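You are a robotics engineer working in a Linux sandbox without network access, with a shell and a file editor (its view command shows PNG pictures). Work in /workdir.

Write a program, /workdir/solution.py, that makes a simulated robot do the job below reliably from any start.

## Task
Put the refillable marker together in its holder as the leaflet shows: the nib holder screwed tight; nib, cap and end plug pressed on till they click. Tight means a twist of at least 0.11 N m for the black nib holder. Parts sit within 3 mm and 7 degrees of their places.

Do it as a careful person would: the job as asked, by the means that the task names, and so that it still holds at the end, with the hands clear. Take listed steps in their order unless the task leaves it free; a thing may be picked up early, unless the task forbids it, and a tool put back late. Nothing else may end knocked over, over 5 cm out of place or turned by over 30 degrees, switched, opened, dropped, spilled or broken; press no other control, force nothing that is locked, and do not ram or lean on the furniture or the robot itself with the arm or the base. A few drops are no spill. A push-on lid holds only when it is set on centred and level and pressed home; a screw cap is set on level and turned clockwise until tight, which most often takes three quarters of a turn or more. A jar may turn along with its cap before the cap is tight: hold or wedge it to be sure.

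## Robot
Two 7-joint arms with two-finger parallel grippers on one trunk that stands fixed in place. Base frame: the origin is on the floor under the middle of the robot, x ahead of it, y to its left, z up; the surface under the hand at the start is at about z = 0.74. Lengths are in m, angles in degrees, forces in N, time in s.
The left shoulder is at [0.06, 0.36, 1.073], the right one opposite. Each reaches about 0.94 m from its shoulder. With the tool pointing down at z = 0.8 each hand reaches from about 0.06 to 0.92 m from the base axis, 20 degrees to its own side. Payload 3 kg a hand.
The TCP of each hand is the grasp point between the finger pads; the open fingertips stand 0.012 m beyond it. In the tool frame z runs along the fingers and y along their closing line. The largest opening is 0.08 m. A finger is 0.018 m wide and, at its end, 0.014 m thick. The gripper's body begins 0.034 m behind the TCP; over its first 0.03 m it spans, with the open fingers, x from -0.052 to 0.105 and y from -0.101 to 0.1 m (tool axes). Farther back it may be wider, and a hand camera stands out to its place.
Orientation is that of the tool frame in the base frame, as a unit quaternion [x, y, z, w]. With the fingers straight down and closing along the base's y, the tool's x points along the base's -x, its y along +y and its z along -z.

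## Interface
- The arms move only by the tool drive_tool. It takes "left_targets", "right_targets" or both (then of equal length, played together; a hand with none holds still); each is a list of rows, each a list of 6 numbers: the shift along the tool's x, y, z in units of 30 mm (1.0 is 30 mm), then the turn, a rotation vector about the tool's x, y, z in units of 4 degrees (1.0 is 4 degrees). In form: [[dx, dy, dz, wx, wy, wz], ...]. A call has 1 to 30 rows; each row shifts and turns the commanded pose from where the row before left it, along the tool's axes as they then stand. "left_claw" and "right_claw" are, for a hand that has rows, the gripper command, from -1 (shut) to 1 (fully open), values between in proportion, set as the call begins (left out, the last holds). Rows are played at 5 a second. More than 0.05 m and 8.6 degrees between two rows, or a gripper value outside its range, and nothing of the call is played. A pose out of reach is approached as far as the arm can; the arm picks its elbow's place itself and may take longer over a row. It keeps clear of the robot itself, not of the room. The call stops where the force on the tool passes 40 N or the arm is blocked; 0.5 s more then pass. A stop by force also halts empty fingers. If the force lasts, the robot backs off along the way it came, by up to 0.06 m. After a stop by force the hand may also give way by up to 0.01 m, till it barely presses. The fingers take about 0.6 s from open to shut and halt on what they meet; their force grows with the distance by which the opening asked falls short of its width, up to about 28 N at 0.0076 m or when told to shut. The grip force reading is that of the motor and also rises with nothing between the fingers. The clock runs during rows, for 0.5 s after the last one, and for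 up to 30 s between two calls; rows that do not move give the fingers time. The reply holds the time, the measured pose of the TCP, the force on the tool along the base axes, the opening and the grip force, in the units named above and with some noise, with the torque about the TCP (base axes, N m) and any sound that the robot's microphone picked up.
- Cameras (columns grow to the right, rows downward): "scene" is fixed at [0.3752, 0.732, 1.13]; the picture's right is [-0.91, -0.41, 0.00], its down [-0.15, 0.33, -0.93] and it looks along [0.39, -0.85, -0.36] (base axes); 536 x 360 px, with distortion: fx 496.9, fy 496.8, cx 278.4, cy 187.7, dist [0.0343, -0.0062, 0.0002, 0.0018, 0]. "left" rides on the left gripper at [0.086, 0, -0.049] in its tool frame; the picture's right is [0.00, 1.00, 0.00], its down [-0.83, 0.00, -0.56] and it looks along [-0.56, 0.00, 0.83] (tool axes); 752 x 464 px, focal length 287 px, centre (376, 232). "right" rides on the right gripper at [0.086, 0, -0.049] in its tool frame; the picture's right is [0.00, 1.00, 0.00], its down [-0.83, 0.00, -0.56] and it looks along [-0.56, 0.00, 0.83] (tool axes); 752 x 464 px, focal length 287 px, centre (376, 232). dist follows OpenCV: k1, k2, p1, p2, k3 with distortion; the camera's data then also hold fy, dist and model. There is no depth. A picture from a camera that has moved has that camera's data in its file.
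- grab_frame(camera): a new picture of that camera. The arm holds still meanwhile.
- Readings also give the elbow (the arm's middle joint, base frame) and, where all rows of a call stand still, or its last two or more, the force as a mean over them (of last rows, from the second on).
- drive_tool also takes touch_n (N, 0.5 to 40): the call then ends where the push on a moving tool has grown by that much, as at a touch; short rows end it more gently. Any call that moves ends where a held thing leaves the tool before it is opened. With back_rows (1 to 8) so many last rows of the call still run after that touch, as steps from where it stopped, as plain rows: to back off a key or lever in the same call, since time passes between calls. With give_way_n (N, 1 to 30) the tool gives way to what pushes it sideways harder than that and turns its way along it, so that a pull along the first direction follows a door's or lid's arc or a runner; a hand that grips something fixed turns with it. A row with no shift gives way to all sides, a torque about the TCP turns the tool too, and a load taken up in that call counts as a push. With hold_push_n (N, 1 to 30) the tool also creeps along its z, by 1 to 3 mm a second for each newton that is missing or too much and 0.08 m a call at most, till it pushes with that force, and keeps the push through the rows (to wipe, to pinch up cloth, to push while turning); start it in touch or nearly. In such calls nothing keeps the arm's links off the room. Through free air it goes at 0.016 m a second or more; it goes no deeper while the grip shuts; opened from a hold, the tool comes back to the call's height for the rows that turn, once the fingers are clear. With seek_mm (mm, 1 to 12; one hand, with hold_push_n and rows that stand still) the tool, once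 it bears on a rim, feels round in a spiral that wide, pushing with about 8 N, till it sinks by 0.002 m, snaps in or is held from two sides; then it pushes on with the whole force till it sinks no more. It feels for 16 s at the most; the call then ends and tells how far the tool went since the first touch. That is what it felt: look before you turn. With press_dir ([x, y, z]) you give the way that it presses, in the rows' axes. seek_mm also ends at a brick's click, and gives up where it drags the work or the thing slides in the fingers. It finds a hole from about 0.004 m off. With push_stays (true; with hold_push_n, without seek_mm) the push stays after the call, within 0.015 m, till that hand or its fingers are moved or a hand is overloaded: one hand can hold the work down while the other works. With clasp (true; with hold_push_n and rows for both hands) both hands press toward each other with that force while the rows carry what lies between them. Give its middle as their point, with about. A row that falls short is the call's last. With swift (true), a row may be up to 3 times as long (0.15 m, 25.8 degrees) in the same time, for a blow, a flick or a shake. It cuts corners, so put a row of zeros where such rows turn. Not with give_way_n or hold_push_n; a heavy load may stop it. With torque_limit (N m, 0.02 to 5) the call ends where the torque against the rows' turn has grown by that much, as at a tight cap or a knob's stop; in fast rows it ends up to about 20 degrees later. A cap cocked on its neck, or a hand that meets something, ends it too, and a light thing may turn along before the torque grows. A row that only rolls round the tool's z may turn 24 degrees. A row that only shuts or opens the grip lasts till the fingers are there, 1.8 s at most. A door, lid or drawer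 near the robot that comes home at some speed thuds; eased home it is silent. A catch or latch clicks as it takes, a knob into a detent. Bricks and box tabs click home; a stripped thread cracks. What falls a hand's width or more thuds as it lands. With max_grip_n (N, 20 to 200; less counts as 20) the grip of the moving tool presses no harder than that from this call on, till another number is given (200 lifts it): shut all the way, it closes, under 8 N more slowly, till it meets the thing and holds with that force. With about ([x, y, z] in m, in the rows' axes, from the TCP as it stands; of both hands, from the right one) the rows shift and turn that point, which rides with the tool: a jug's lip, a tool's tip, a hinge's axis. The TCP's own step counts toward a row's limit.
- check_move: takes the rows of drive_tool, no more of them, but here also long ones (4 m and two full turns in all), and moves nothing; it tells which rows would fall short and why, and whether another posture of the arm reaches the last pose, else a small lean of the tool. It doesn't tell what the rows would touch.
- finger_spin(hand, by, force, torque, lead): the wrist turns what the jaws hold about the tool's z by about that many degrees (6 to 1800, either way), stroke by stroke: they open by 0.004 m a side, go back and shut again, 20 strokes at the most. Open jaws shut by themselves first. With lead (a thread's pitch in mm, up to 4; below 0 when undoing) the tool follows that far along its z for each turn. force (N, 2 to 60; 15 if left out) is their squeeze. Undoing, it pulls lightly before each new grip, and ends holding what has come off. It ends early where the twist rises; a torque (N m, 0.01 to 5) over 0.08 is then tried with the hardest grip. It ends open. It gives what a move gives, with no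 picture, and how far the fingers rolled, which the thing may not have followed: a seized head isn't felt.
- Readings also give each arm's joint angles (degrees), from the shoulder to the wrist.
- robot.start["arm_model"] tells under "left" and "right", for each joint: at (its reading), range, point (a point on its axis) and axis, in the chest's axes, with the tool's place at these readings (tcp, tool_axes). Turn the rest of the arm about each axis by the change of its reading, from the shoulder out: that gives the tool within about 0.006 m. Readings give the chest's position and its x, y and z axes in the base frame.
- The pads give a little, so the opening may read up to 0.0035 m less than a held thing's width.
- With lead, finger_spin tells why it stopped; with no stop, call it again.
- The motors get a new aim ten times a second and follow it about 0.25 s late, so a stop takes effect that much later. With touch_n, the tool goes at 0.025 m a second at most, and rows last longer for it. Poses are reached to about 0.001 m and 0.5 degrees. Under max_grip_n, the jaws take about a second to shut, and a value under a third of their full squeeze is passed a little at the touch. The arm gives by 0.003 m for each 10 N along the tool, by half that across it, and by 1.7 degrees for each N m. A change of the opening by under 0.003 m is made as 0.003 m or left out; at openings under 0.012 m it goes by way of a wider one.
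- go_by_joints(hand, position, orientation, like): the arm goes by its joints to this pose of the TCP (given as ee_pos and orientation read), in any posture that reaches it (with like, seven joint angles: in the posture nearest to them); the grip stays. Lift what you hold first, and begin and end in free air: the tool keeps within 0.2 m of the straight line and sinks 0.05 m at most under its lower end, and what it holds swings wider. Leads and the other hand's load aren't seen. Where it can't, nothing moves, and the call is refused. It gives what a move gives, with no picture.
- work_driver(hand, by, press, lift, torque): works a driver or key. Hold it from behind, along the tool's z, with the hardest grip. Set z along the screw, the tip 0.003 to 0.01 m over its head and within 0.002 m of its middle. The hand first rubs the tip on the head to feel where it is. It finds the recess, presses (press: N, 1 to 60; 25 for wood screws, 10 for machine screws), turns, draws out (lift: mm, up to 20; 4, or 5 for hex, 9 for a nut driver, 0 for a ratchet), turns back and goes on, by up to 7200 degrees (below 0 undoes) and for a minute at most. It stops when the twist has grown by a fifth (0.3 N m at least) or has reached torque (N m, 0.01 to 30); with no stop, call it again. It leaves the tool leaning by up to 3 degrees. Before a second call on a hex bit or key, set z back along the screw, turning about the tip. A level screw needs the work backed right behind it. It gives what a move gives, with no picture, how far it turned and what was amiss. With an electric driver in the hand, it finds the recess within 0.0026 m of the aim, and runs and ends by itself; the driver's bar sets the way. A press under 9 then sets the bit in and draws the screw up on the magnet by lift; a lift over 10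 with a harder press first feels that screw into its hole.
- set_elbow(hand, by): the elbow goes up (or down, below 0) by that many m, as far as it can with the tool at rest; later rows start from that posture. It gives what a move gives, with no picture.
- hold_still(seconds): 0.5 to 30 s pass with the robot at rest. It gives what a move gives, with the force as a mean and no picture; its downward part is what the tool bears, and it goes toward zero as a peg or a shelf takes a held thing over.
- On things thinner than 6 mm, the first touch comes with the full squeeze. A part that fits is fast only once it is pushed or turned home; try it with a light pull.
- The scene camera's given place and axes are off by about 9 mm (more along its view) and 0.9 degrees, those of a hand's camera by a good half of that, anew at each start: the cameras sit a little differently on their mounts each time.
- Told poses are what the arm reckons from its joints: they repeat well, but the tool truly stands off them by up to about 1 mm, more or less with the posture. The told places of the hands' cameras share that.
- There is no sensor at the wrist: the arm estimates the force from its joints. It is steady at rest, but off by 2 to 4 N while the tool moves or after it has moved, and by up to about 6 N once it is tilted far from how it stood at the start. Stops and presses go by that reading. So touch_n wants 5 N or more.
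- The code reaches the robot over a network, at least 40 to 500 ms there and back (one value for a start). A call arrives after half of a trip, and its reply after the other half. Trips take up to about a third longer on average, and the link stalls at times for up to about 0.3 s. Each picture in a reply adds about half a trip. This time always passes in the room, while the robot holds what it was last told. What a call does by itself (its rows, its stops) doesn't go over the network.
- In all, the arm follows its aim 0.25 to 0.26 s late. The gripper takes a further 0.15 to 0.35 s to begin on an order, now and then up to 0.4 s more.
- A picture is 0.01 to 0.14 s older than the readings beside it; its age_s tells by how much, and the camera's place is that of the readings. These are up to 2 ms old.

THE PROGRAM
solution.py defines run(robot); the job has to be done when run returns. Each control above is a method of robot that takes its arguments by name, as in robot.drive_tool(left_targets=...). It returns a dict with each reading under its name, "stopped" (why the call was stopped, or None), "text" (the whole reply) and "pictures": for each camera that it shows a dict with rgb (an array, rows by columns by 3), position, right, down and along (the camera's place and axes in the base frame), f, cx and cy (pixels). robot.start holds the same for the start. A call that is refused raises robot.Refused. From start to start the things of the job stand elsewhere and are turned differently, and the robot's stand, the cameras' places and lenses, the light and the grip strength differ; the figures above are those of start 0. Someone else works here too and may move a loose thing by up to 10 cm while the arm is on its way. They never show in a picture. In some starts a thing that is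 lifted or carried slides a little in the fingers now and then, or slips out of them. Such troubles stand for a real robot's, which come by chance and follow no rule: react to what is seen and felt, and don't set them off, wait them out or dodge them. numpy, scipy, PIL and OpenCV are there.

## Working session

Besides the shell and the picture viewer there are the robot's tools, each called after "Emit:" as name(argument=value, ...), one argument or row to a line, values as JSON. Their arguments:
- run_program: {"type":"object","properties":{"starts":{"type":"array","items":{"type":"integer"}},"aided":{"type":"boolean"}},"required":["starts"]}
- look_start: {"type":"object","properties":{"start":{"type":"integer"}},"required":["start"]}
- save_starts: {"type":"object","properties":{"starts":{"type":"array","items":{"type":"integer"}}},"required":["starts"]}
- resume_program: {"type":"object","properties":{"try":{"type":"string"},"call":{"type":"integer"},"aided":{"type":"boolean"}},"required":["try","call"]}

Start 0 reads:
time_s: 0.0
left_ee_pos: [0.5309, 0.2979, 1.051]
left_orientation: [0.0, 1.0, 0.0, 0.0]
left_force: [0.0, 0.0, 0.0]
left_moment: [0.0, 0.0, 0.0]
left_opening: 0.08
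left_gripper_force: 0.1
left_joint angles: [2.3, -11.1, 5.0, 134.2, 1.1, 56.8, 6.6]
left_elbow: [0.0789, 0.3521, 1.3991]
right_ee_pos: [0.4802, -0.2138, 0.9957]
right_orientation: [-0.002, 1.0, 0.0, 0.0]
right_force: [0.0, 0.0, 0.0]
right_moment: [0.0, 0.0, 0.0]
right_opening: 0.08
right_gripper_force: 0.0
right_joint angles: [12.4, -11.7, 6.8, 143.8, 1.8, 48.0, 17.6]
right_elbow: [0.074, -0.347, 1.399]
chest position: [0.0001, 0.0, 1.073]
chest axes: [[1.0, 0.0004, 0.0], [-0.0004, 1.0, 0.0], [0.0, 0.0, 1.0]]
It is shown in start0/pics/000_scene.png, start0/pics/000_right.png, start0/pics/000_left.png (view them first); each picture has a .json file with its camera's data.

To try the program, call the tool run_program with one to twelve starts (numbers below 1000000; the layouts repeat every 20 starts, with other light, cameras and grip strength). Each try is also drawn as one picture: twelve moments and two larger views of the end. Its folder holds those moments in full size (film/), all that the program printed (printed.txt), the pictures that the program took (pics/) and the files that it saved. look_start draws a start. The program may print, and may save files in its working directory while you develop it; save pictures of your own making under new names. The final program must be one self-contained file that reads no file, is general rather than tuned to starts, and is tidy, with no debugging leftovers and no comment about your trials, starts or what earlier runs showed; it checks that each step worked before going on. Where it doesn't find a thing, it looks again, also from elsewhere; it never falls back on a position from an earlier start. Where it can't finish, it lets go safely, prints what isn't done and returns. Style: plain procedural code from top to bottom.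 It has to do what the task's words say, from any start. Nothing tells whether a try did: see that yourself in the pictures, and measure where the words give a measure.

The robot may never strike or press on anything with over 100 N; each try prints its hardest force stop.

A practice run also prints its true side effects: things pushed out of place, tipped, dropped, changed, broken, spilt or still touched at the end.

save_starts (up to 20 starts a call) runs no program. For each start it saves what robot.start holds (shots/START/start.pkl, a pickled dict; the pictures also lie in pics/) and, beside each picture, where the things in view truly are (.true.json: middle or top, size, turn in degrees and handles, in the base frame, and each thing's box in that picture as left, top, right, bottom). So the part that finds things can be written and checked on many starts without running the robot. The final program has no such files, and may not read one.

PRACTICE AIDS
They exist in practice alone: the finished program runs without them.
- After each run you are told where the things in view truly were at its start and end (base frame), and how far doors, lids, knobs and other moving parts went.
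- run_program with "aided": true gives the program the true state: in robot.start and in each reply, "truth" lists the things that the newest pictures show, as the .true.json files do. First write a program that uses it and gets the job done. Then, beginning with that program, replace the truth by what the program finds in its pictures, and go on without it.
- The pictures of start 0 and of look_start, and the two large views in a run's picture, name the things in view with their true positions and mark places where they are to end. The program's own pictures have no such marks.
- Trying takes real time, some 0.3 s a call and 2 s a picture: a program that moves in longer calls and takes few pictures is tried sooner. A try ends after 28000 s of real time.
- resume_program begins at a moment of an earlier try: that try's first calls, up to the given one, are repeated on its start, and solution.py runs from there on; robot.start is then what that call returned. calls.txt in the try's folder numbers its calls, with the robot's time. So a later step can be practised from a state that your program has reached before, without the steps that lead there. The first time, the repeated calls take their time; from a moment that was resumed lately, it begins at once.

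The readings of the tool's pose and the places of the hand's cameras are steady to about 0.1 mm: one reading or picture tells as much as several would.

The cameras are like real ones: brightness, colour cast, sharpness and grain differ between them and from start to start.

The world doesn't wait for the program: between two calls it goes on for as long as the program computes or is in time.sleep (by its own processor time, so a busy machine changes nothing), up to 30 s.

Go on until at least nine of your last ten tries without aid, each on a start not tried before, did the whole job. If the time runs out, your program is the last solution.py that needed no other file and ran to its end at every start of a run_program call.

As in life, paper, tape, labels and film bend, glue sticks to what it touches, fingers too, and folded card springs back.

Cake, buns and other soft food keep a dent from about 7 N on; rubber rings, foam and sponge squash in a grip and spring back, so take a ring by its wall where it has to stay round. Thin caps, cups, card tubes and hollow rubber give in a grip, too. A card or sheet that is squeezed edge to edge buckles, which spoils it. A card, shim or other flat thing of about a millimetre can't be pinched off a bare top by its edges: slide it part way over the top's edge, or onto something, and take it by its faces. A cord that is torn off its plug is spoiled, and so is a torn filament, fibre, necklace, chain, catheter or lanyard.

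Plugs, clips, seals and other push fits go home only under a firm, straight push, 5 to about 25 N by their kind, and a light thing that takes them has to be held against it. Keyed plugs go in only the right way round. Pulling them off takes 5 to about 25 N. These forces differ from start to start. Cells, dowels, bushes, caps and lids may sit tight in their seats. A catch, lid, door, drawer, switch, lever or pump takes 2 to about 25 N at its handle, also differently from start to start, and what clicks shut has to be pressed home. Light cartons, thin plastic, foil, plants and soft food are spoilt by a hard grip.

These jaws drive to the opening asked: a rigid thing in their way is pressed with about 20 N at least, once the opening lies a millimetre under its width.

```bash
cd /workdir; ls -laR . | head -50; cat start0/pics/*.json; nproc; free -g; python3 -c "import cv2, scipy, numpy; print(cv2.__version__, scipy.__version__, numpy.__version__)"
```

```text
.:
total 16
drwxr-xr-x  4 agent agent 4096 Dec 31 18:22 .
drwxr-xr-x 22 root  root  4096 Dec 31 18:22 ..
drwxr-xr-x  2 agent agent 4096 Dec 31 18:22 pics
drwxr-xr-x  3 agent agent 4096 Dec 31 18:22 start0

./pics:
total 8
drwxr-xr-x 2 agent agent 4096 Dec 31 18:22 .
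drwxr-xr-x 4 agent agent 4096 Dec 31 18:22 ..

./start0:
total 12
drwxr-xr-x 3 agent agent 4096 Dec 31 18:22 .
drwxr-xr-x 4 agent agent 4096 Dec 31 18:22 ..
drwxr-xr-x 2 agent agent 4096 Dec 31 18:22 pics

./start0/pics:
total 1076
drwxr-xr-x 2 agent agent   4096 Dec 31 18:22 .
drwxr-xr-x 3 agent agent   4096 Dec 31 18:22 ..
-rw-r--r-- 1 agent agent    193 Jan  1  1970 000_left.json
-rw-r--r-- 1 agent agent 373526 Jan  1  1970 000_left.png
-rw-r--r-- 1 agent agent    194 Jan  1  1970 000_right.json
-rw-r--r-- 1 agent agent 415741 Jan  1  1970 000_right.png
-rw-r--r-- 1 agent agent    274 Jan  1  1970 000_scene.json
-rw-r--r-- 1 agent agent 282732 Jan  1  1970 000_scene.png
{"position": [0.4442, 0.2983, 1.0991], "right": [-0.0008, 1.0, 0.0006], "down": [0.8263, 0.0002, 0.5633], "along": [0.5633, 0.001, -0.8264], "f": 287.1, "cx": 376.0, "cy": 232.0, "age_s": 0.04}{"position": [0.3938, -0.2134, 1.0452], "right": [-0.0035, 1.0, 0.0003], "down": [0.8271, 0.0028, 0.562], "along": [0.562, 0.0022, -0.8271], "f": 287.1, "cx": 376.0, "cy": 232.0, "age_s": 0.053}{"position": [0.3752, 0.732, 1.13], "right": [-0.9103, -0.4139, 0.0], "down": [-0.1484, 0.3264, -0.9335], "along": [0.3864, -0.8498, -0.3586], "f": 496.9, "cx": 278.4, "cy": 187.7, "fy": 496.8, "dist": [0.0343, -0.0062, 0.0002, 0.0018, 0], "model": "radial", "age_s": 0.082}2
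               total        used        free      shared  buff/cache   available
Mem:               3           0           3           0           0           3
Swap:              0           0           0
4.12.0 1.16.1 2.3.5
```

View /workdir/start0/pics/000_scene.png

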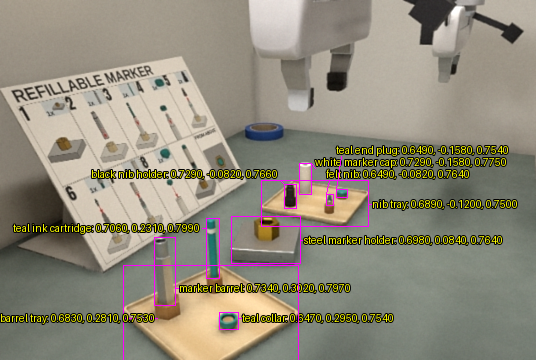

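View /workdir/start0/pics/000_right.png

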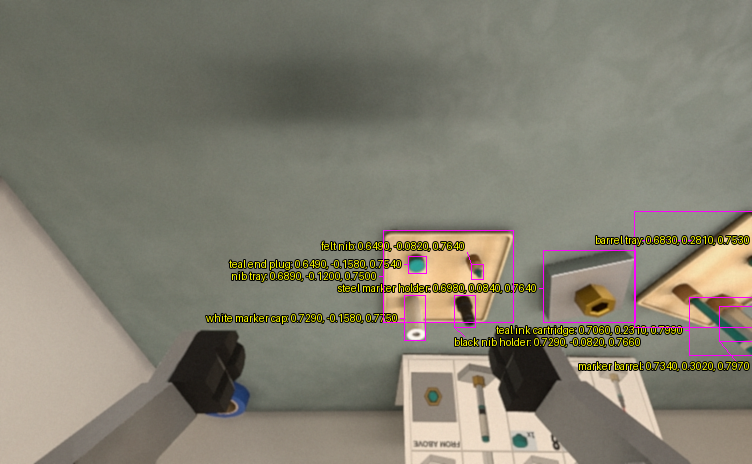

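View /workdir/start0/pics/000_left.png

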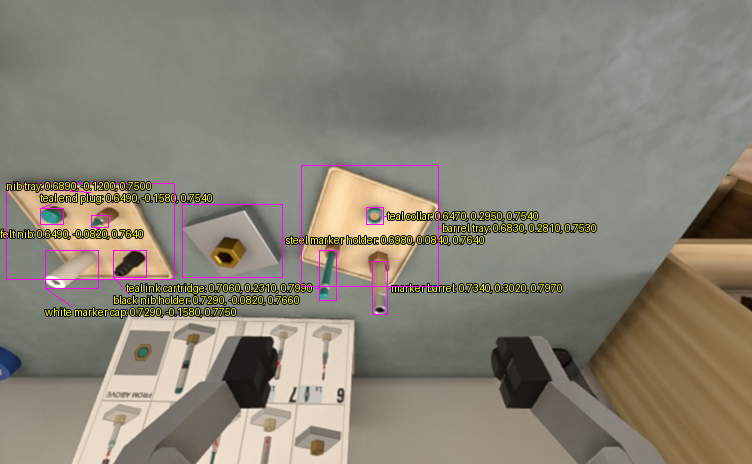

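Emit:
save_starts(
  starts=[0,1,2,3,4,5,6,7,8,9,10,11,12,13,14,15,16,17,18,19],
)

```text
shots/0: start.pkl, pics/000_scene.true.json, pics/000_right.true.json, pics/000_left.true.json
shots/1: start.pkl, pics/000_scene.true.json, pics/000_right.true.json, pics/000_left.true.json
shots/2: start.pkl, pics/000_scene.true.json, pics/000_right.true.json, pics/000_left.true.json
shots/3: start.pkl, pics/000_scene.true.json, pics/000_right.true.json, pics/000_left.true.json
shots/4: start.pkl, pics/000_scene.true.json, pics/000_right.true.json, pics/000_left.true.json
shots/5: start.pkl, pics/000_scene.true.json, pics/000_right.true.json, pics/000_left.true.json
shots/6: start.pkl, pics/000_scene.true.json, pics/000_right.true.json, pics/000_left.true.json
shots/7: start.pkl, pics/000_scene.true.json, pics/000_right.true.json, pics/000_left.true.json
shots/8: start.pkl, pics/000_scene.true.json, pics/000_right.true.json, pics/000_left.true.json
shots/9: start.pkl, pics/000_scene.true.json, pics/000_right.true.json, pics/000_left.true.json
shots/10: start.pkl, pics/000_scene.true.json, pics/000_right.true.json, pics/000_left.true.json
shots/11: start.pkl, pics/000_scene.true.json, pics/000_right.true.json, pics/000_left.true.json
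shots/12: start.pkl, pics/000_scene.true.json, pics/000_right.true.json, pics/000_left.true.json
shots/13: start.pkl, pics/000_scene.true.json, pics/000_right.true.json, pics/000_left.true.json
shots/14: start.pkl, pics/000_scene.true.json, pics/000_right.true.json, pics/000_left.true.json
shots/15: start.pkl, pics/000_scene.true.json, pics/000_right.true.json, pics/000_left.true.json
shots/16: start.pkl, pics/000_scene.true.json, pics/000_right.true.json, pics/000_left.true.json
shots/17: start.pkl, pics/000_scene.true.json, pics/000_right.true.json, pics/000_left.true.json
shots/18: start.pkl, pics/000_scene.true.json, pics/000_right.true.json, pics/000_left.true.json
shots/19: start.pkl, pics/000_scene.true.json, pics/000_right.true.json, pics/000_left.true.json
```

```bash
cd /workdir; ls shots/0 shots/0/pics; cat shots/0/pics/000_scene.true.json; echo; python3 -c "
import pickle
s=pickle.load(open('shots/0/start.pkl','rb'))
for k,v in s.items():
    if k=='pictures':
        for c,p in v.items(): print(c,{kk:(vv if kk!='rgb' else vv.shape) for kk,vv in p.items()})
    else: print(k,repr(v))
"
python3 -c "
from PIL import Image
W=Image.new('RGB',(536*4,360*5))
for i in range(20):
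    W.paste(Image.open(f'shots/{i}/pics/000_scene.png'),((i%4)*536,(i//4)*360))
W.save('all_scene.png')
"
```

```text
shots/0:
pics
start.pkl

shots/0/pics:
000_left.json
000_left.png
000_left.true.json
000_right.json
000_right.png
000_right.true.json
000_scene.json
000_scene.png
000_scene.true.json
{"time_s": 0.0, "things": [{"name": "steel marker holder", "centre": [0.698, 0.084, 0.764], "size": [0.1, 0.1, 0.048], "yaw": -163.0, "tilt": 0, "foot_top_z": [0.74, 0.788], "box": [231, 216, 300, 263]}, {"name": "marker barrel", "centre": [0.734, 0.302, 0.797], "size": [0.023, 0.02, 0.105], "yaw": -111.0, "tilt": 0, "foot_top_z": [0.745, 0.85], "box": [154, 237, 175, 305]}, {"name": "teal ink cartridge", "centre": [0.706, 0.231, 0.799], "size": [0.011, 0.011, 0.108], "yaw": -111.0, "tilt": 0, "foot_top_z": [0.745, 0.853], "box": [206, 218, 219, 278]}, {"name": "teal collar", "centre": [0.647, 0.295, 0.754], "size": [0.024, 0.024, 0.008], "yaw": -111.0, "tilt": 0, "foot_top_z": [0.75, 0.758], "box": [219, 312, 238, 329]}, {"name": "black nib holder", "centre": [0.729, -0.082, 0.766], "size": [0.024, 0.024, 0.042], "yaw": -90.0, "tilt": 0, "foot_top_z": [0.745, 0.787], "box": [284, 184, 296, 208]}, {"name": "felt nib", "centre": [0.649, -0.082, 0.764], "size": [0.012, 0.012, 0.034], "yaw": -90.0, "tilt": 0, "foot_top_z": [0.747, 0.781], "box": [326, 194, 333, 205]}, {"name": "white marker cap", "centre": [0.729, -0.158, 0.775], "size": [0.024, 0.024, 0.06], "yaw": -90.0, "tilt": 0, "foot_top_z": [0.745, 0.805], "box": [299, 163, 311, 194]}, {"name": "teal end plug", "centre": [0.649, -0.158, 0.754], "size": [0.022, 0.022, 0.014], "yaw": -90.0, "tilt": 0, "foot_top_z": [0.747, 0.761], "box": [336, 189, 347, 197]}, {"name": "nib tray", "centre": [0.689, -0.12, 0.75], "size": [0.16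, 0.17, 0.021], "yaw": -90.0, "tilt": 0, "foot_top_z": [0.74, 0.761], "box": [261, 180, 368, 226]}, {"name": "barrel tray", "centre": [0.683, 0.281, 0.753], "size": [0.16, 0.17, 0.027], "yaw": -111.0, "tilt": 0, "foot_top_z": [0.74, 0.767], "box": [123, 265, 298, 377]}]}
stopped None
text 'time_s: 0.0\nleft_ee_pos: [0.5309, 0.2979, 1.051]\nleft_orientation: [0.0, 1.0, 0.0, 0.0]\nleft_force: [0.0, 0.0, 0.0]\nleft_moment: [0.0, 0.0, 0.0]\nleft_opening: 0.08\nleft_gripper_force: 0.1\nleft_joint angles: [2.3, -11.1, 5.0, 134.2, 1.1, 56.8, 6.6]\nleft_elbow: [0.0789, 0.3521, 1.3991]\nright_ee_pos: [0.4802, -0.2138, 0.9957]\nright_orientation: [-0.002, 1.0, 0.0, 0.0]\nright_force: [0.0, 0.0, 0.0]\nright_moment: [0.0, 0.0, 0.0]\nright_opening: 0.08\nright_gripper_force: 0.0\nright_joint angles: [12.4, -11.7, 6.8, 143.8, 1.8, 48.0, 17.6]\nright_elbow: [0.074, -0.347, 1.399]\nchest position: [0.0001, 0.0, 1.073]\nchest axes: [[1.0, 0.0004, 0.0], [-0.0004, 1.0, 0.0], [0.0, 0.0, 1.0]]'
time_s 0.0
left_ee_pos [0.5309, 0.2979, 1.051]
left_orientation [0.0, 1.0, 0.0, 0.0]
left_force [0.0, 0.0, 0.0]
left_moment [0.0, 0.0, 0.0]
left_opening 0.08
left_gripper_force 0.1
left_joint angles [2.3, -11.1, 5.0, 134.2, 1.1, 56.8, 6.6]
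left_elbow [0.0789, 0.3521, 1.3991]
right_ee_pos [0.4802, -0.2138, 0.9957]
right_orientation [-0.002, 1.0, 0.0, 0.0]
right_force [0.0, 0.0, 0.0]
right_moment [0.0, 0.0, 0.0]
right_opening 0.08
right_gripper_force 0.0
right_joint angles [12.4, -11.7, 6.8, 143.8, 1.8, 48.0, 17.6]
right_elbow [0.074, -0.347, 1.399]
chest position [0.0001, 0.0, 1.073]
chest axes [[1.0, 0.0004, 0.0], [-0.0004, 1.0, 0.0], [0.0, 0.0, 1.0]]
scene {'position': array([0.3752, 0.732 , 1.13  ]), 'right': array([-0.9103, -0.4139,  0.    ]), 'down': array([-0.1484,  0.3264, -0.9335]), 'along': array([ 0.3864, -0.8498, -0.3586]), 'f': 496.9, 'cx': 278.4, 'cy': 187.7, 'fy': 496.8, 'dist': array([ 0.0343, -0.0062,  0.0002,  0.0018,  0.    ]), 'model': 'radial', 'age_s': 0.082, 'rgb': (360, 536, 3)}
right {'position': array([ 0.3938, -0.2134,  1.0452]), 'right': array([-3.5e-03,  1.0e+00,  3.0e-04]), 'down': array([0.8271, 0.0028, 0.562 ]), 'along': array([ 0.562 ,  0.0022, -0.8271]), 'f': 287.1, 'cx': 376.0, 'cy': 232.0, 'age_s': 0.053, 'rgb': (464, 752, 3)}
left {'position': array([0.4442, 0.2983, 1.0991]), 'right': array([-8.e-04,  1.e+00,  6.e-04]), 'down': array([8.263e-01, 2.000e-04, 5.633e-01]), 'along': array([ 0.5633,  0.001 , -0.8264]), 'f': 287.1, 'cx': 376.0, 'cy': 232.0, 'age_s': 0.04, 'rgb': (464, 752, 3)}
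arm_model {'left': {'at': [2.34, -11.09, 5.02, 134.21, 1.14, 56.81, 6.62], 'range': [[-164.0, 164.0], [-99.0, 99.0], [-164.0, 164.0], [6.0, 174.0], [-164.0, 164.0], [-33.0, 179.0], [-209.0, 119.0]], 'point': [[0.06, 0.36, 0.0], [0.06, 0.36, 0.0], [-0.0008, 0.3625, 0.3101], [0.0795, 0.352, 0.3259], [0.4435, 0.308, 0.185], [0.4435, 0.308, 0.185], [0.531, 0.2978, 0.078]], 'axis': [[0.0, 0.0, -1.0], [0.0408, 0.9992, 0.0], [0.1923, -0.0078, -0.9813], [0.1264, 0.9918, 0.0168], [-0.8316, 0.0967, 0.5469], [0.1155, 0.9933, 0.0001], [-0.0007, 0.0, 1.0]], 'slides': [False, False, False, False, False, False, False], 'tcp': [0.531, 0.2978, -0.022], 'tool_axes': [[-1.0, 0.0002, -0.0007], [0.0002, 1.0, 0.0], [0.0007, 0.0, -1.0]]}, 'right': {'at': [12.37, -11.74, 6.79, 143.77, 1.85, 47.96, 17.62], 'range': [[-164.0, 164.0], [-99.0, 99.0], [-164.0, 164.0], [6.0, 174.0], [-164.0, 164.0], [-33.0, 179.0], [-209.0, 119.0]], 'point': [[0.06, -0.36, 0.0], [0.06, -0.36, 0.0], [-0.0028, -0.3738, 0.3094], [0.0734, -0.3471, 0.3261], [0.3966, -0.2406, 0.1299], [0.3966, -0.2406, 0.1299], [0.4803, -0.2138, 0.0228]], 'axis': [[0.0, 0.0, 1.0], [-0.2143, 0.9768, 0.0], [-0.1988, -0.0436, 0.9791], [-0.3259, 0.9451, -0.0241], [0.7067, 0.2266, -0.6703], [-0.3055, 0.9522, -0.0002], [-0.0007, -0.0004, -1.0]], 'slides': [False, False, False, False, False, False, False], 'tcp': [0.4802, -0.2138, -0.0772], 'tool_axes': [[-1.0, -0.0028, 0.0007], [-0.0028, 1.0, -0.0004], [-0.0007, -0.0004, -1.0]]}}
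```

View /workdir/all_scene.png

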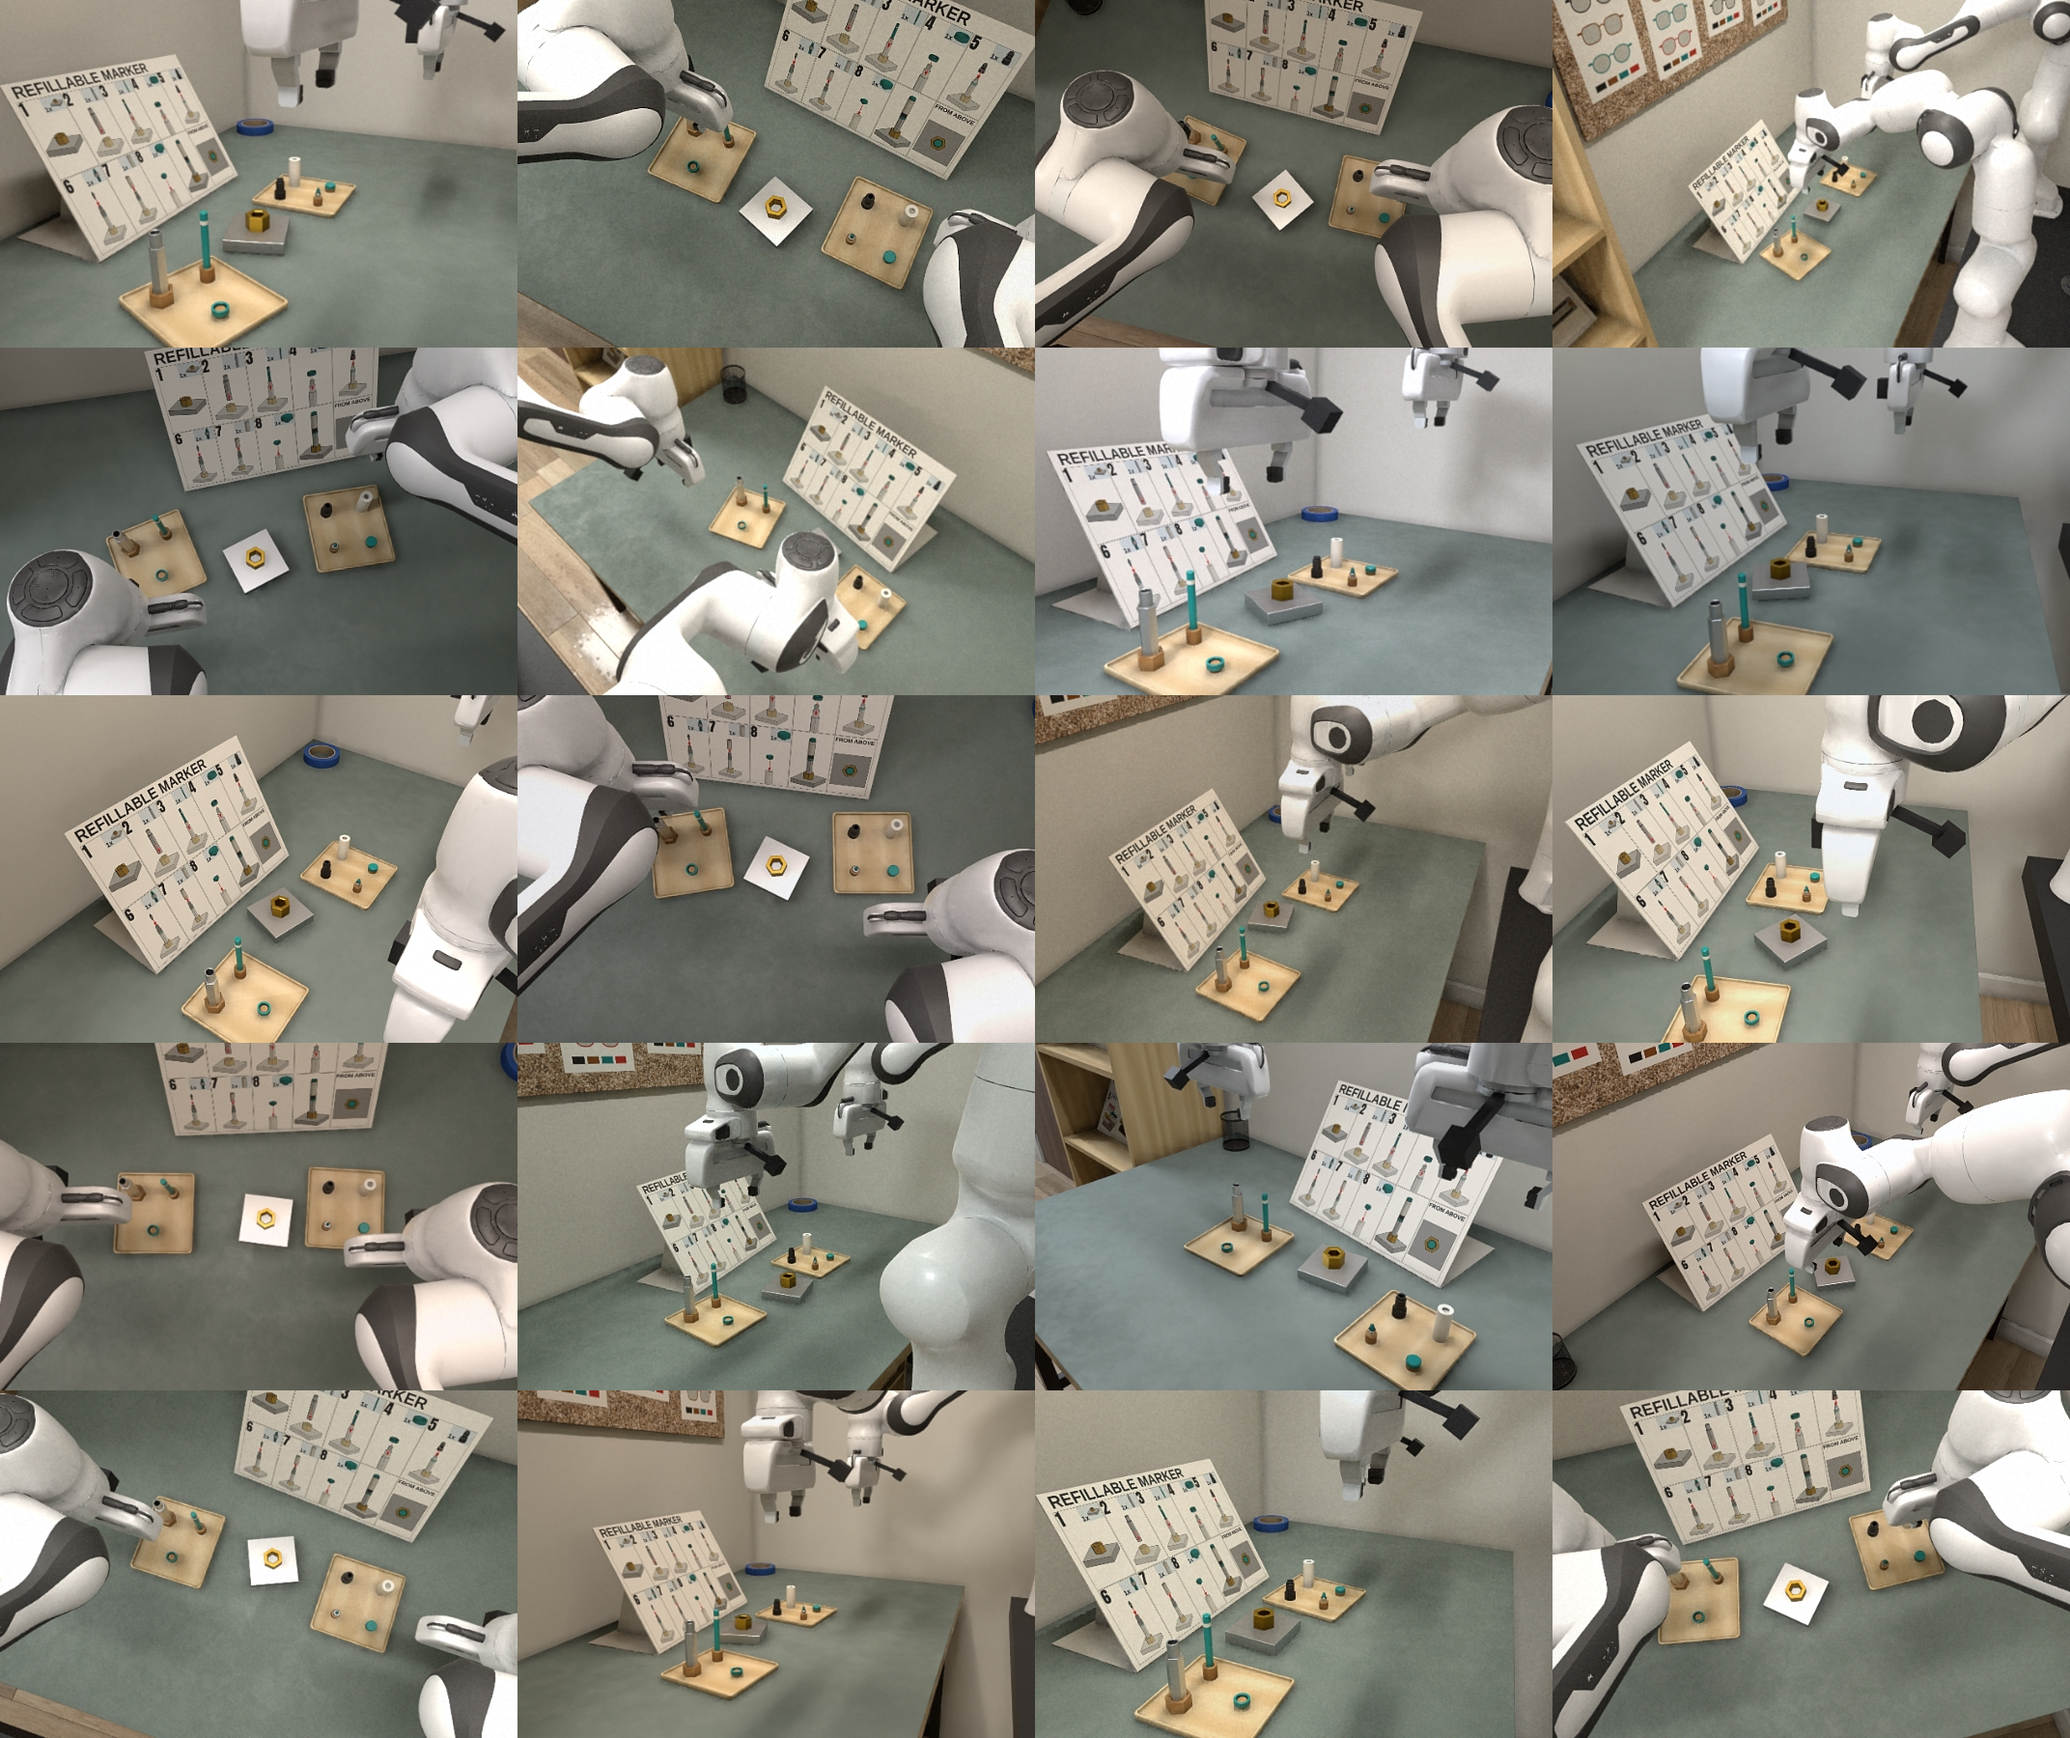

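```bash
cd /workdir; python3 -c "
import json,pickle
for i in range(20):
    T={}
    for c in ['scene','left','right']:
        for t in json.load(open(f'shots/{i}/pics/000_{c}.true.json'))['things']: T[t['name']]=t
    s=pickle.load(open(f'shots/{i}/start.pkl','rb'))
    print(i,s['left_ee_pos'],s['left_orientation'],s['right_ee_pos'],s['right_orientation'])
    for n in sorted(T): t=T[n]; print('    ',n,t['centre'],t['size'],t['yaw'],t['foot_top_z'])
" | head -130
python3 -c "
from PIL import Image
for c in ['left','right']:
  W=Image.new('RGB',(752*4,464*5))
  for i in range(20):
    W.paste(Image.open(f'shots/{i}/pics/000_{c}.png'),((i%4)*752,(i//4)*464))
  W.resize((2000,1542)).save(f'all_{c}.png')
"
```

```text
0 [0.5309, 0.2979, 1.051] [0.0, 1.0, 0.0, 0.0] [0.4802, -0.2138, 0.9957] [-0.002, 1.0, 0.0, 0.0]
     barrel tray [0.683, 0.281, 0.753] [0.16, 0.17, 0.027] -111.0 [0.74, 0.767]
     black nib holder [0.729, -0.082, 0.766] [0.024, 0.024, 0.042] -90.0 [0.745, 0.787]
     felt nib [0.649, -0.082, 0.764] [0.012, 0.012, 0.034] -90.0 [0.747, 0.781]
     marker barrel [0.734, 0.302, 0.797] [0.023, 0.02, 0.105] -111.0 [0.745, 0.85]
     nib tray [0.689, -0.12, 0.75] [0.16, 0.17, 0.021] -90.0 [0.74, 0.761]
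     steel marker holder [0.698, 0.084, 0.764] [0.1, 0.1, 0.048] -163.0 [0.74, 0.788]
     teal collar [0.647, 0.295, 0.754] [0.024, 0.024, 0.008] -111.0 [0.75, 0.758]
     teal end plug [0.649, -0.158, 0.754] [0.022, 0.022, 0.014] -90.0 [0.747, 0.761]
     teal ink cartridge [0.706, 0.231, 0.799] [0.011, 0.011, 0.108] -111.0 [0.745, 0.853]
     white marker cap [0.729, -0.158, 0.775] [0.024, 0.024, 0.06] -90.0 [0.745, 0.805]
1 [0.5863, 0.1857, 0.9888] [0.0, 1.0, 0.0, 0.0] [0.5541, -0.3187, 1.0226] [0.0, 1.0, 0.0, 0.0]
     barrel tray [0.632, 0.204, 0.753] [0.16, 0.17, 0.027] -88.0 [0.74, 0.767]
     black nib holder [0.679, -0.132, 0.766] [0.024, 0.024, 0.042] -90.0 [0.745, 0.787]
     felt nib [0.599, -0.132, 0.764] [0.012, 0.012, 0.034] -90.0 [0.747, 0.781]
     marker barrel [0.67, 0.244, 0.797] [0.023, 0.02, 0.105] -88.0 [0.745, 0.85]
     marker leaflet [0.906, -0.048, 0.873] [0.42, 0.193, 0.265] -94.0 [0.74, 1.005]
     nib tray [0.639, -0.17, 0.75] [0.16, 0.17, 0.021] -90.0 [0.74, 0.761]
     steel marker holder [0.585, 0.016, 0.764] [0.1, 0.1, 0.048] -17.0 [0.74, 0.788]
     teal collar [0.594, 0.203, 0.754] [0.024, 0.024, 0.008] -88.0 [0.75, 0.758]
     teal end plug [0.599, -0.208, 0.754] [0.022, 0.022, 0.014] -90.0 [0.747, 0.761]
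     teal ink cartridge [0.673, 0.168, 0.799] [0.011, 0.011, 0.108] -88.0 [0.745, 0.853]
     white marker cap [0.679, -0.208, 0.775] [0.024, 0.024, 0.06] -90.0 [0.745, 0.805]
2 [0.5608, 0.2267, 1.01] [-0.001, 1.0, 0.0, 0.0] [0.5797, -0.1764, 1.0951] [0.0, 1.0, 0.0, 0.001]
     barrel tray [0.635, 0.28, 0.753] [0.16, 0.17, 0.027] -100.0 [0.74, 0.767]
     black nib holder [0.679, -0.082, 0.766] [0.024, 0.024, 0.042] -90.0 [0.745, 0.787]
     felt nib [0.599, -0.082, 0.764] [0.012, 0.012, 0.034] -90.0 [0.747, 0.781]
     marker barrel [0.681, 0.31, 0.797] [0.023, 0.02, 0.105] -100.0 [0.745, 0.85]
     marker leaflet [0.893, 0.096, 0.873] [0.42, 0.193, 0.265] -92.0 [0.74, 1.005]
     nib tray [0.639, -0.12, 0.75] [0.16, 0.17, 0.021] -90.0 [0.74, 0.761]
     steel marker holder [0.586, 0.071, 0.764] [0.1, 0.1, 0.048] -36.0 [0.74, 0.788]
     teal collar [0.598, 0.287, 0.754] [0.024, 0.024, 0.008] -100.0 [0.75, 0.758]
     teal end plug [0.599, -0.158, 0.754] [0.022, 0.022, 0.014] -90.0 [0.747, 0.761]
     teal ink cartridge [0.667, 0.236, 0.799] [0.011, 0.011, 0.108] -100.0 [0.745, 0.853]
     white marker cap [0.679, -0.158, 0.775] [0.024, 0.024, 0.06] -90.0 [0.745, 0.805]
3 [0.5977, 0.1718, 1.008] [0.0, 1.0, 0.0, 0.0] [0.5607, -0.2243, 1.0828] [-0.001, 1.0, 0.0, 0.0]
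     barrel tray [0.638, 0.235, 0.753] [0.16, 0.17, 0.027] -104.0 [0.74, 0.767]
     black nib holder [0.687, -0.164, 0.766] [0.024, 0.024, 0.042] -95.0 [0.745, 0.787]
     felt nib [0.607, -0.156, 0.764] [0.012, 0.012, 0.034] -95.0 [0.747, 0.781]
     marker barrel [0.686, 0.262, 0.797] [0.023, 0.02, 0.105] -104.0 [0.745, 0.85]
     marker leaflet [0.868, 0.139, 0.873] [0.42, 0.193, 0.265] -88.0 [0.74, 1.005]
     nib tray [0.643, -0.198, 0.75] [0.16, 0.17, 0.021] -95.0 [0.74, 0.761]
     steel marker holder [0.649, 0.019, 0.764] [0.1, 0.1, 0.048] 89.0 [0.74, 0.788]
     teal collar [0.601, 0.244, 0.754] [0.024, 0.024, 0.008] -104.0 [0.75, 0.758]
     teal end plug [0.6, -0.232, 0.754] [0.022, 0.022, 0.014] -95.0 [0.747, 0.761]
     teal ink cartridge [0.667, 0.188, 0.799] [0.011, 0.011, 0.108] -104.0 [0.745, 0.853]
     white marker cap [0.68, -0.24, 0.775] [0.024, 0.024, 0.06] -95.0 [0.745, 0.805]
4 [0.4592, 0.2576, 1.0056] [0.0, 1.0, 0.0, 0.0] [0.6697, -0.1802, 1.009] [0.0, 1.0, 0.0, 0.0]
     barrel tray [0.637, 0.278, 0.753] [0.16, 0.17, 0.027] -75.0 [0.74, 0.767]
     black nib holder [0.679, -0.082, 0.766] [0.024, 0.024, 0.042] -90.0 [0.745, 0.787]
     felt nib [0.599, -0.082, 0.764] [0.012, 0.012, 0.034] -90.0 [0.747, 0.781]
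     marker barrel [0.666, 0.325, 0.797] [0.023, 0.02, 0.105] -75.0 [0.745, 0.85]
     marker leaflet [0.885, 0.0, 0.873] [0.42, 0.193, 0.265] -87.0 [0.74, 1.005]
     nib tray [0.639, -0.12, 0.75] [0.16, 0.17, 0.021] -90.0 [0.74, 0.761]
     steel marker holder [0.598, 0.079, 0.764] [0.1, 0.1, 0.048] 109.0 [0.74, 0.788]
     teal collar [0.6, 0.268, 0.754] [0.024, 0.024, 0.008] -75.0 [0.75, 0.758]
     teal end plug [0.599, -0.158, 0.754] [0.022, 0.022, 0.014] -90.0 [0.747, 0.761]
     teal ink cartridge [0.685, 0.252, 0.799] [0.011, 0.011, 0.108] -75.0 [0.745, 0.853]
     white marker cap [0.679, -0.158, 0.775] [0.024, 0.024, 0.06] -90.0 [0.745, 0.805]
5 [0.5948, 0.2473, 0.9941] [0.0, 1.0, 0.0, 0.0] [0.4909, -0.2432, 1.0133] [0.0, 1.0, 0.0, 0.0]
     barrel tray [0.739, 0.175, 0.753] [0.16, 0.17, 0.027] -69.0 [0.74, 0.767]
     black nib holder [0.779, -0.182, 0.766] [0.024, 0.024, 0.042] -90.0 [0.745, 0.787]
     felt nib [0.699, -0.182, 0.764] [0.012, 0.012, 0.034] -90.0 [0.747, 0.781]
     marker barrel [0.763, 0.224, 0.797] [0.023, 0.02, 0.105] -69.0 [0.745, 0.85]
     nib tray [0.739, -0.22, 0.75] [0.16, 0.17, 0.021] -90.0 [0.74, 0.761]
     steel marker holder [0.782, -0.037, 0.764] [0.1, 0.1, 0.048] -101.0 [0.74, 0.788]
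     teal collar [0.704, 0.161, 0.754] [0.024, 0.024, 0.008] -69.0 [0.75, 0.758]
     teal end plug [0.699, -0.258, 0.754] [0.022, 0.022, 0.014] -90.0 [0.747, 0.761]
     teal ink cartridge [0.79, 0.153, 0.799] [0.011, 0.011, 0.108] -69.0 [0.745, 0.853]
     white marker cap [0.779, -0.258, 0.775] [0.024, 0.024, 0.06] -90.0 [0.745, 0.805]
6 [0.534, 0.2798, 1.0016] [0.0, 1.0, 0.0, 0.0] [0.5097, -0.196, 1.0484] [0.0, 1.0, 0.0, 0.0]
     barrel tray [0.637, 0.281, 0.753] [0.16, 0.17, 0.027] -89.0 [0.74, 0.767]
     black nib holder [0.679, -0.082, 0.766] [0.024, 0.024, 0.042] -90.0 [0.745, 0.787]
     felt nib [0.599, -0.082, 0.764] [0.012, 0.012, 0.034] -90.0 [0.747, 0.781]
     marker barrel [0.677, 0.32, 0.797] [0.023, 0.02, 0.105] -89.0 [0.745, 0.85]
     nib tray [0.639, -0.12, 0.75] [0.16, 0.17, 0.021] -90.0 [0.74, 0.761]
     steel marker holder [0.649, 0.071, 0.764] [0.1, 0.1, 0.048] 63.0 [0.74, 0.788]
     teal collar [0.599, 0.281, 0.754] [0.024, 0.024, 0.008] -89.0 [0.75, 0.758]
     teal end plug [0.599, -0.158, 0.754] [0.022, 0.022, 0.014] -90.0 [0.747, 0.761]
     teal ink cartridge [0.678, 0.244, 0.799] [0.011, 0.011, 0.108] -89.0 [0.745, 0.853]
     white marker cap [0.679, -0.158, 0.775] [0.024, 0.024, 0.06] -90.0 [0.745, 0.805]
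7 [0.6095, 0.2145, 1.0534] [0.0, 1.0, 0.0, 0.0] [0.5174, -0.2187, 1.0075] [0.001, 1.0, 0.0, -0.001]
     barrel tray [0.639, 0.21, 0.753] [0.16, 0.17, 0.027] -90.0 [0.74, 0.767]
     black nib holder [0.679, -0.132, 0.766] [0.024, 0.024, 0.042] -90.0 [0.745, 0.787]
     felt nib [0.599, -0.132, 0.764] [0.012, 0.012, 0.034] -90.0 [0.747, 0.781]
     marker barrel [0.679, 0.248, 0.797] [0.023, 0.02, 0.105] -90.0 [0.745, 0.85]
     marker leaflet [0.909, -0.091, 0.873] [0.42, 0.193, 0.265] -95.0 [0.74, 1.005]
     nib tray [0.639, -0.17, 0.75] [0.16, 0.17, 0.021] -90.0 [0.74, 0.761]
     steel marker holder [0.694, -0.003, 0.764] [0.1, 0.1, 0.048] -67.0 [0.74, 0.788]
     teal collar [0.601, 0.21, 0.754] [0.024, 0.024, 0.008] -90.0 [0.75, 0.758]
     teal end plug [0.599, -0.208, 0.754] [0.022, 0.022, 0.014] -90.0 [0.747, 0.761]
     teal ink cartridge [0.679, 0.172, 0.799] [0.011, 0.011, 0.108] -90.0 [0.745, 0.853]
     white marker cap [0.679, -0.208, 0.775] [0.024, 0.024, 0.06] -90.0 [0.745, 0.805]
8 [0.4668, 0.2214, 1.016] [0.0, 1.0, 0.0, 0.0] [0.6027, -0.2826, 1.0917] [0.0, 1.0, 0.0, 0.0]
     barrel tray [0.731, 0.225, 0.753] [0.16, 0.17, 0.027] -88.0 [0.74, 0.767]
     black nib holder [0.779, -0.132, 0.766] [0.024, 0.024, 0.042] -90.0 [0.745, 0.787]
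     felt nib [0.699, -0.132, 0.764] [0.012, 0.012, 0.034] -90.0 [0.747, 0.781]
     marker barrel [0.77, 0.264, 0.797] [0.023, 0.02, 0.105] -88.0 [0.745, 0.85]
     nib tray [0.739, -0.17, 0.75] [0.16, 0.17, 0.021] -90.0 [0.74, 0.761]
     steel marker holder [0.794, 0.029, 0.764] [0.1, 0.1, 0.048] 73.0 [0.74, 0.788]
     teal collar [0.693, 0.223, 0.754] [0.024, 0.024, 0.008] -88.0 [0.75, 0.758]
     teal end plug [0.699, -0.208, 0.754] [0.022, 0.022, 0.014] -90.0 [0.747, 0.761]
     teal ink cartridge [0.773, 0.188, 0.799] [0.011, 0.011, 0.108] -88.0 [0.745, 0.853]
     white marker cap [0.779, -0.208, 0.775] [0.024, 0.024, 0.06] -90.0 [0.745, 0.805]
9 [0.6149, 0.1662, 1.0637] [0.0, 1.0, 0.0, 0.0] [0.4588, -0.2466, 1.0178] [-0.001, 1.0, 0.0, 0.0]
     barrel tray [0.638, 0.15, 0.753] [0.16, 0.17, 0.027] -81.0 [0.74, 0.767]
     black nib holder [0.679, -0.182, 0.766] [0.024, 0.024, 0.042] -90.0 [0.745, 0.787]
     felt nib [0.599, -0.182, 0.764] [0.012, 0.012, 0.034] -90.0 [0.747, 0.781]
     marker barrel [0.671, 0.194, 0.797] [0.023, 0.02, 0.105] -81.0 [0.745, 0.85]
     marker leaflet [0.876, -0.019, 0.873] [0.42, 0.193, 0.265] -97.0 [0.74, 1.005]
     nib tray [0.639, -0.22, 0.75] [0.16, 0.17, 0.021] -90.0 [0.74, 0.761]
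     steel marker holder [0.603, -0.026, 0.764] [0.1, 0.1, 0.048] -26.0 [0.74, 0.788]
     teal collar [0.6, 0.144, 0.754] [0.024, 0.024, 0.008] -81.0 [0.75, 0.758]
     teal end plug [0.599, -0.258, 0.754] [0.022, 0.022, 0.014] -90.0 [0.747, 0.761]
     teal ink cartridge [0.683, 0.119, 0.799] [0.011, 0.011, 0.108] -81.0 [0.745, 0.853]
     white marker cap [0.679, -0.258, 0.775] [0.024, 0.024, 0.06] -90.0 [0.745, 0.805]
10 [0.5223, 0.194, 1.0811] [0.0, 1.0, 0.0, 0.0] [0.5976, -0.2499, 1.0717] [0.001, 1.0, 0.0, 0.0]
     barrel tray [0.631, 0.289, 0.753] [0.16, 0.17, 0.027] -95.0 [0.74, 0.767]
     black nib holder [0.678, -0.084, 0.766] [0.024, 0.024, 0.042] -94.0 [0.745, 0.787]
     felt nib [0.598, -0.078, 0.764] [0.012, 0.012, 0.034] -94.0 [0.747, 0.781]
     marker barrel [0.675, 0.323, 0.797] [0.023, 0.02, 0.105] -95.0 [0.745, 0.85]
     marker leaflet [0.885, 0.113, 0.873] [0.42, 0.193, 0.265] -86.0 [0.74, 1.005]
     nib tray [0.635, -0.119, 0.75] [0.16, 0.17, 0.021] -94.0 [0.74, 0.761]
     steel marker holder [0.697, 0.062, 0.764] [0.1, 0.1, 0.048] 14.0 [0.74, 0.788]
     teal collar [0.593, 0.293, 0.754] [0.024, 0.024, 0.008] -95.0 [0.75, 0.758]
     teal end plug [0.593, -0.154, 0.754] [0.022, 0.022, 0.014] -94.0 [0.747, 0.761]
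     teal ink cartridge [0.667, 0.248, 0.799] [0.011, 0.011, 0.108] -95.0 [0.745, 0.853]
     white marker cap [0.673, -0.159, 0.775] [0.024, 0.024, 0.06] -94.0 [0.745, 0.805]
11 [0.4968, 0.1588, 1.0436] [0.0, 1.0, 0.0, 0.0] [0.5474, -0.2525, 1.0632] [0.0, 1.0, 0.0, 0.0]
     barrel tray [0.69, 0.154, 0.753] [0.16, 0.17, 0.027] -86.0 [0.74, 0.767]Exception ignored on flushing sys.stdout:
BrokenPipeError: [Errno 32] Broken pipe
```

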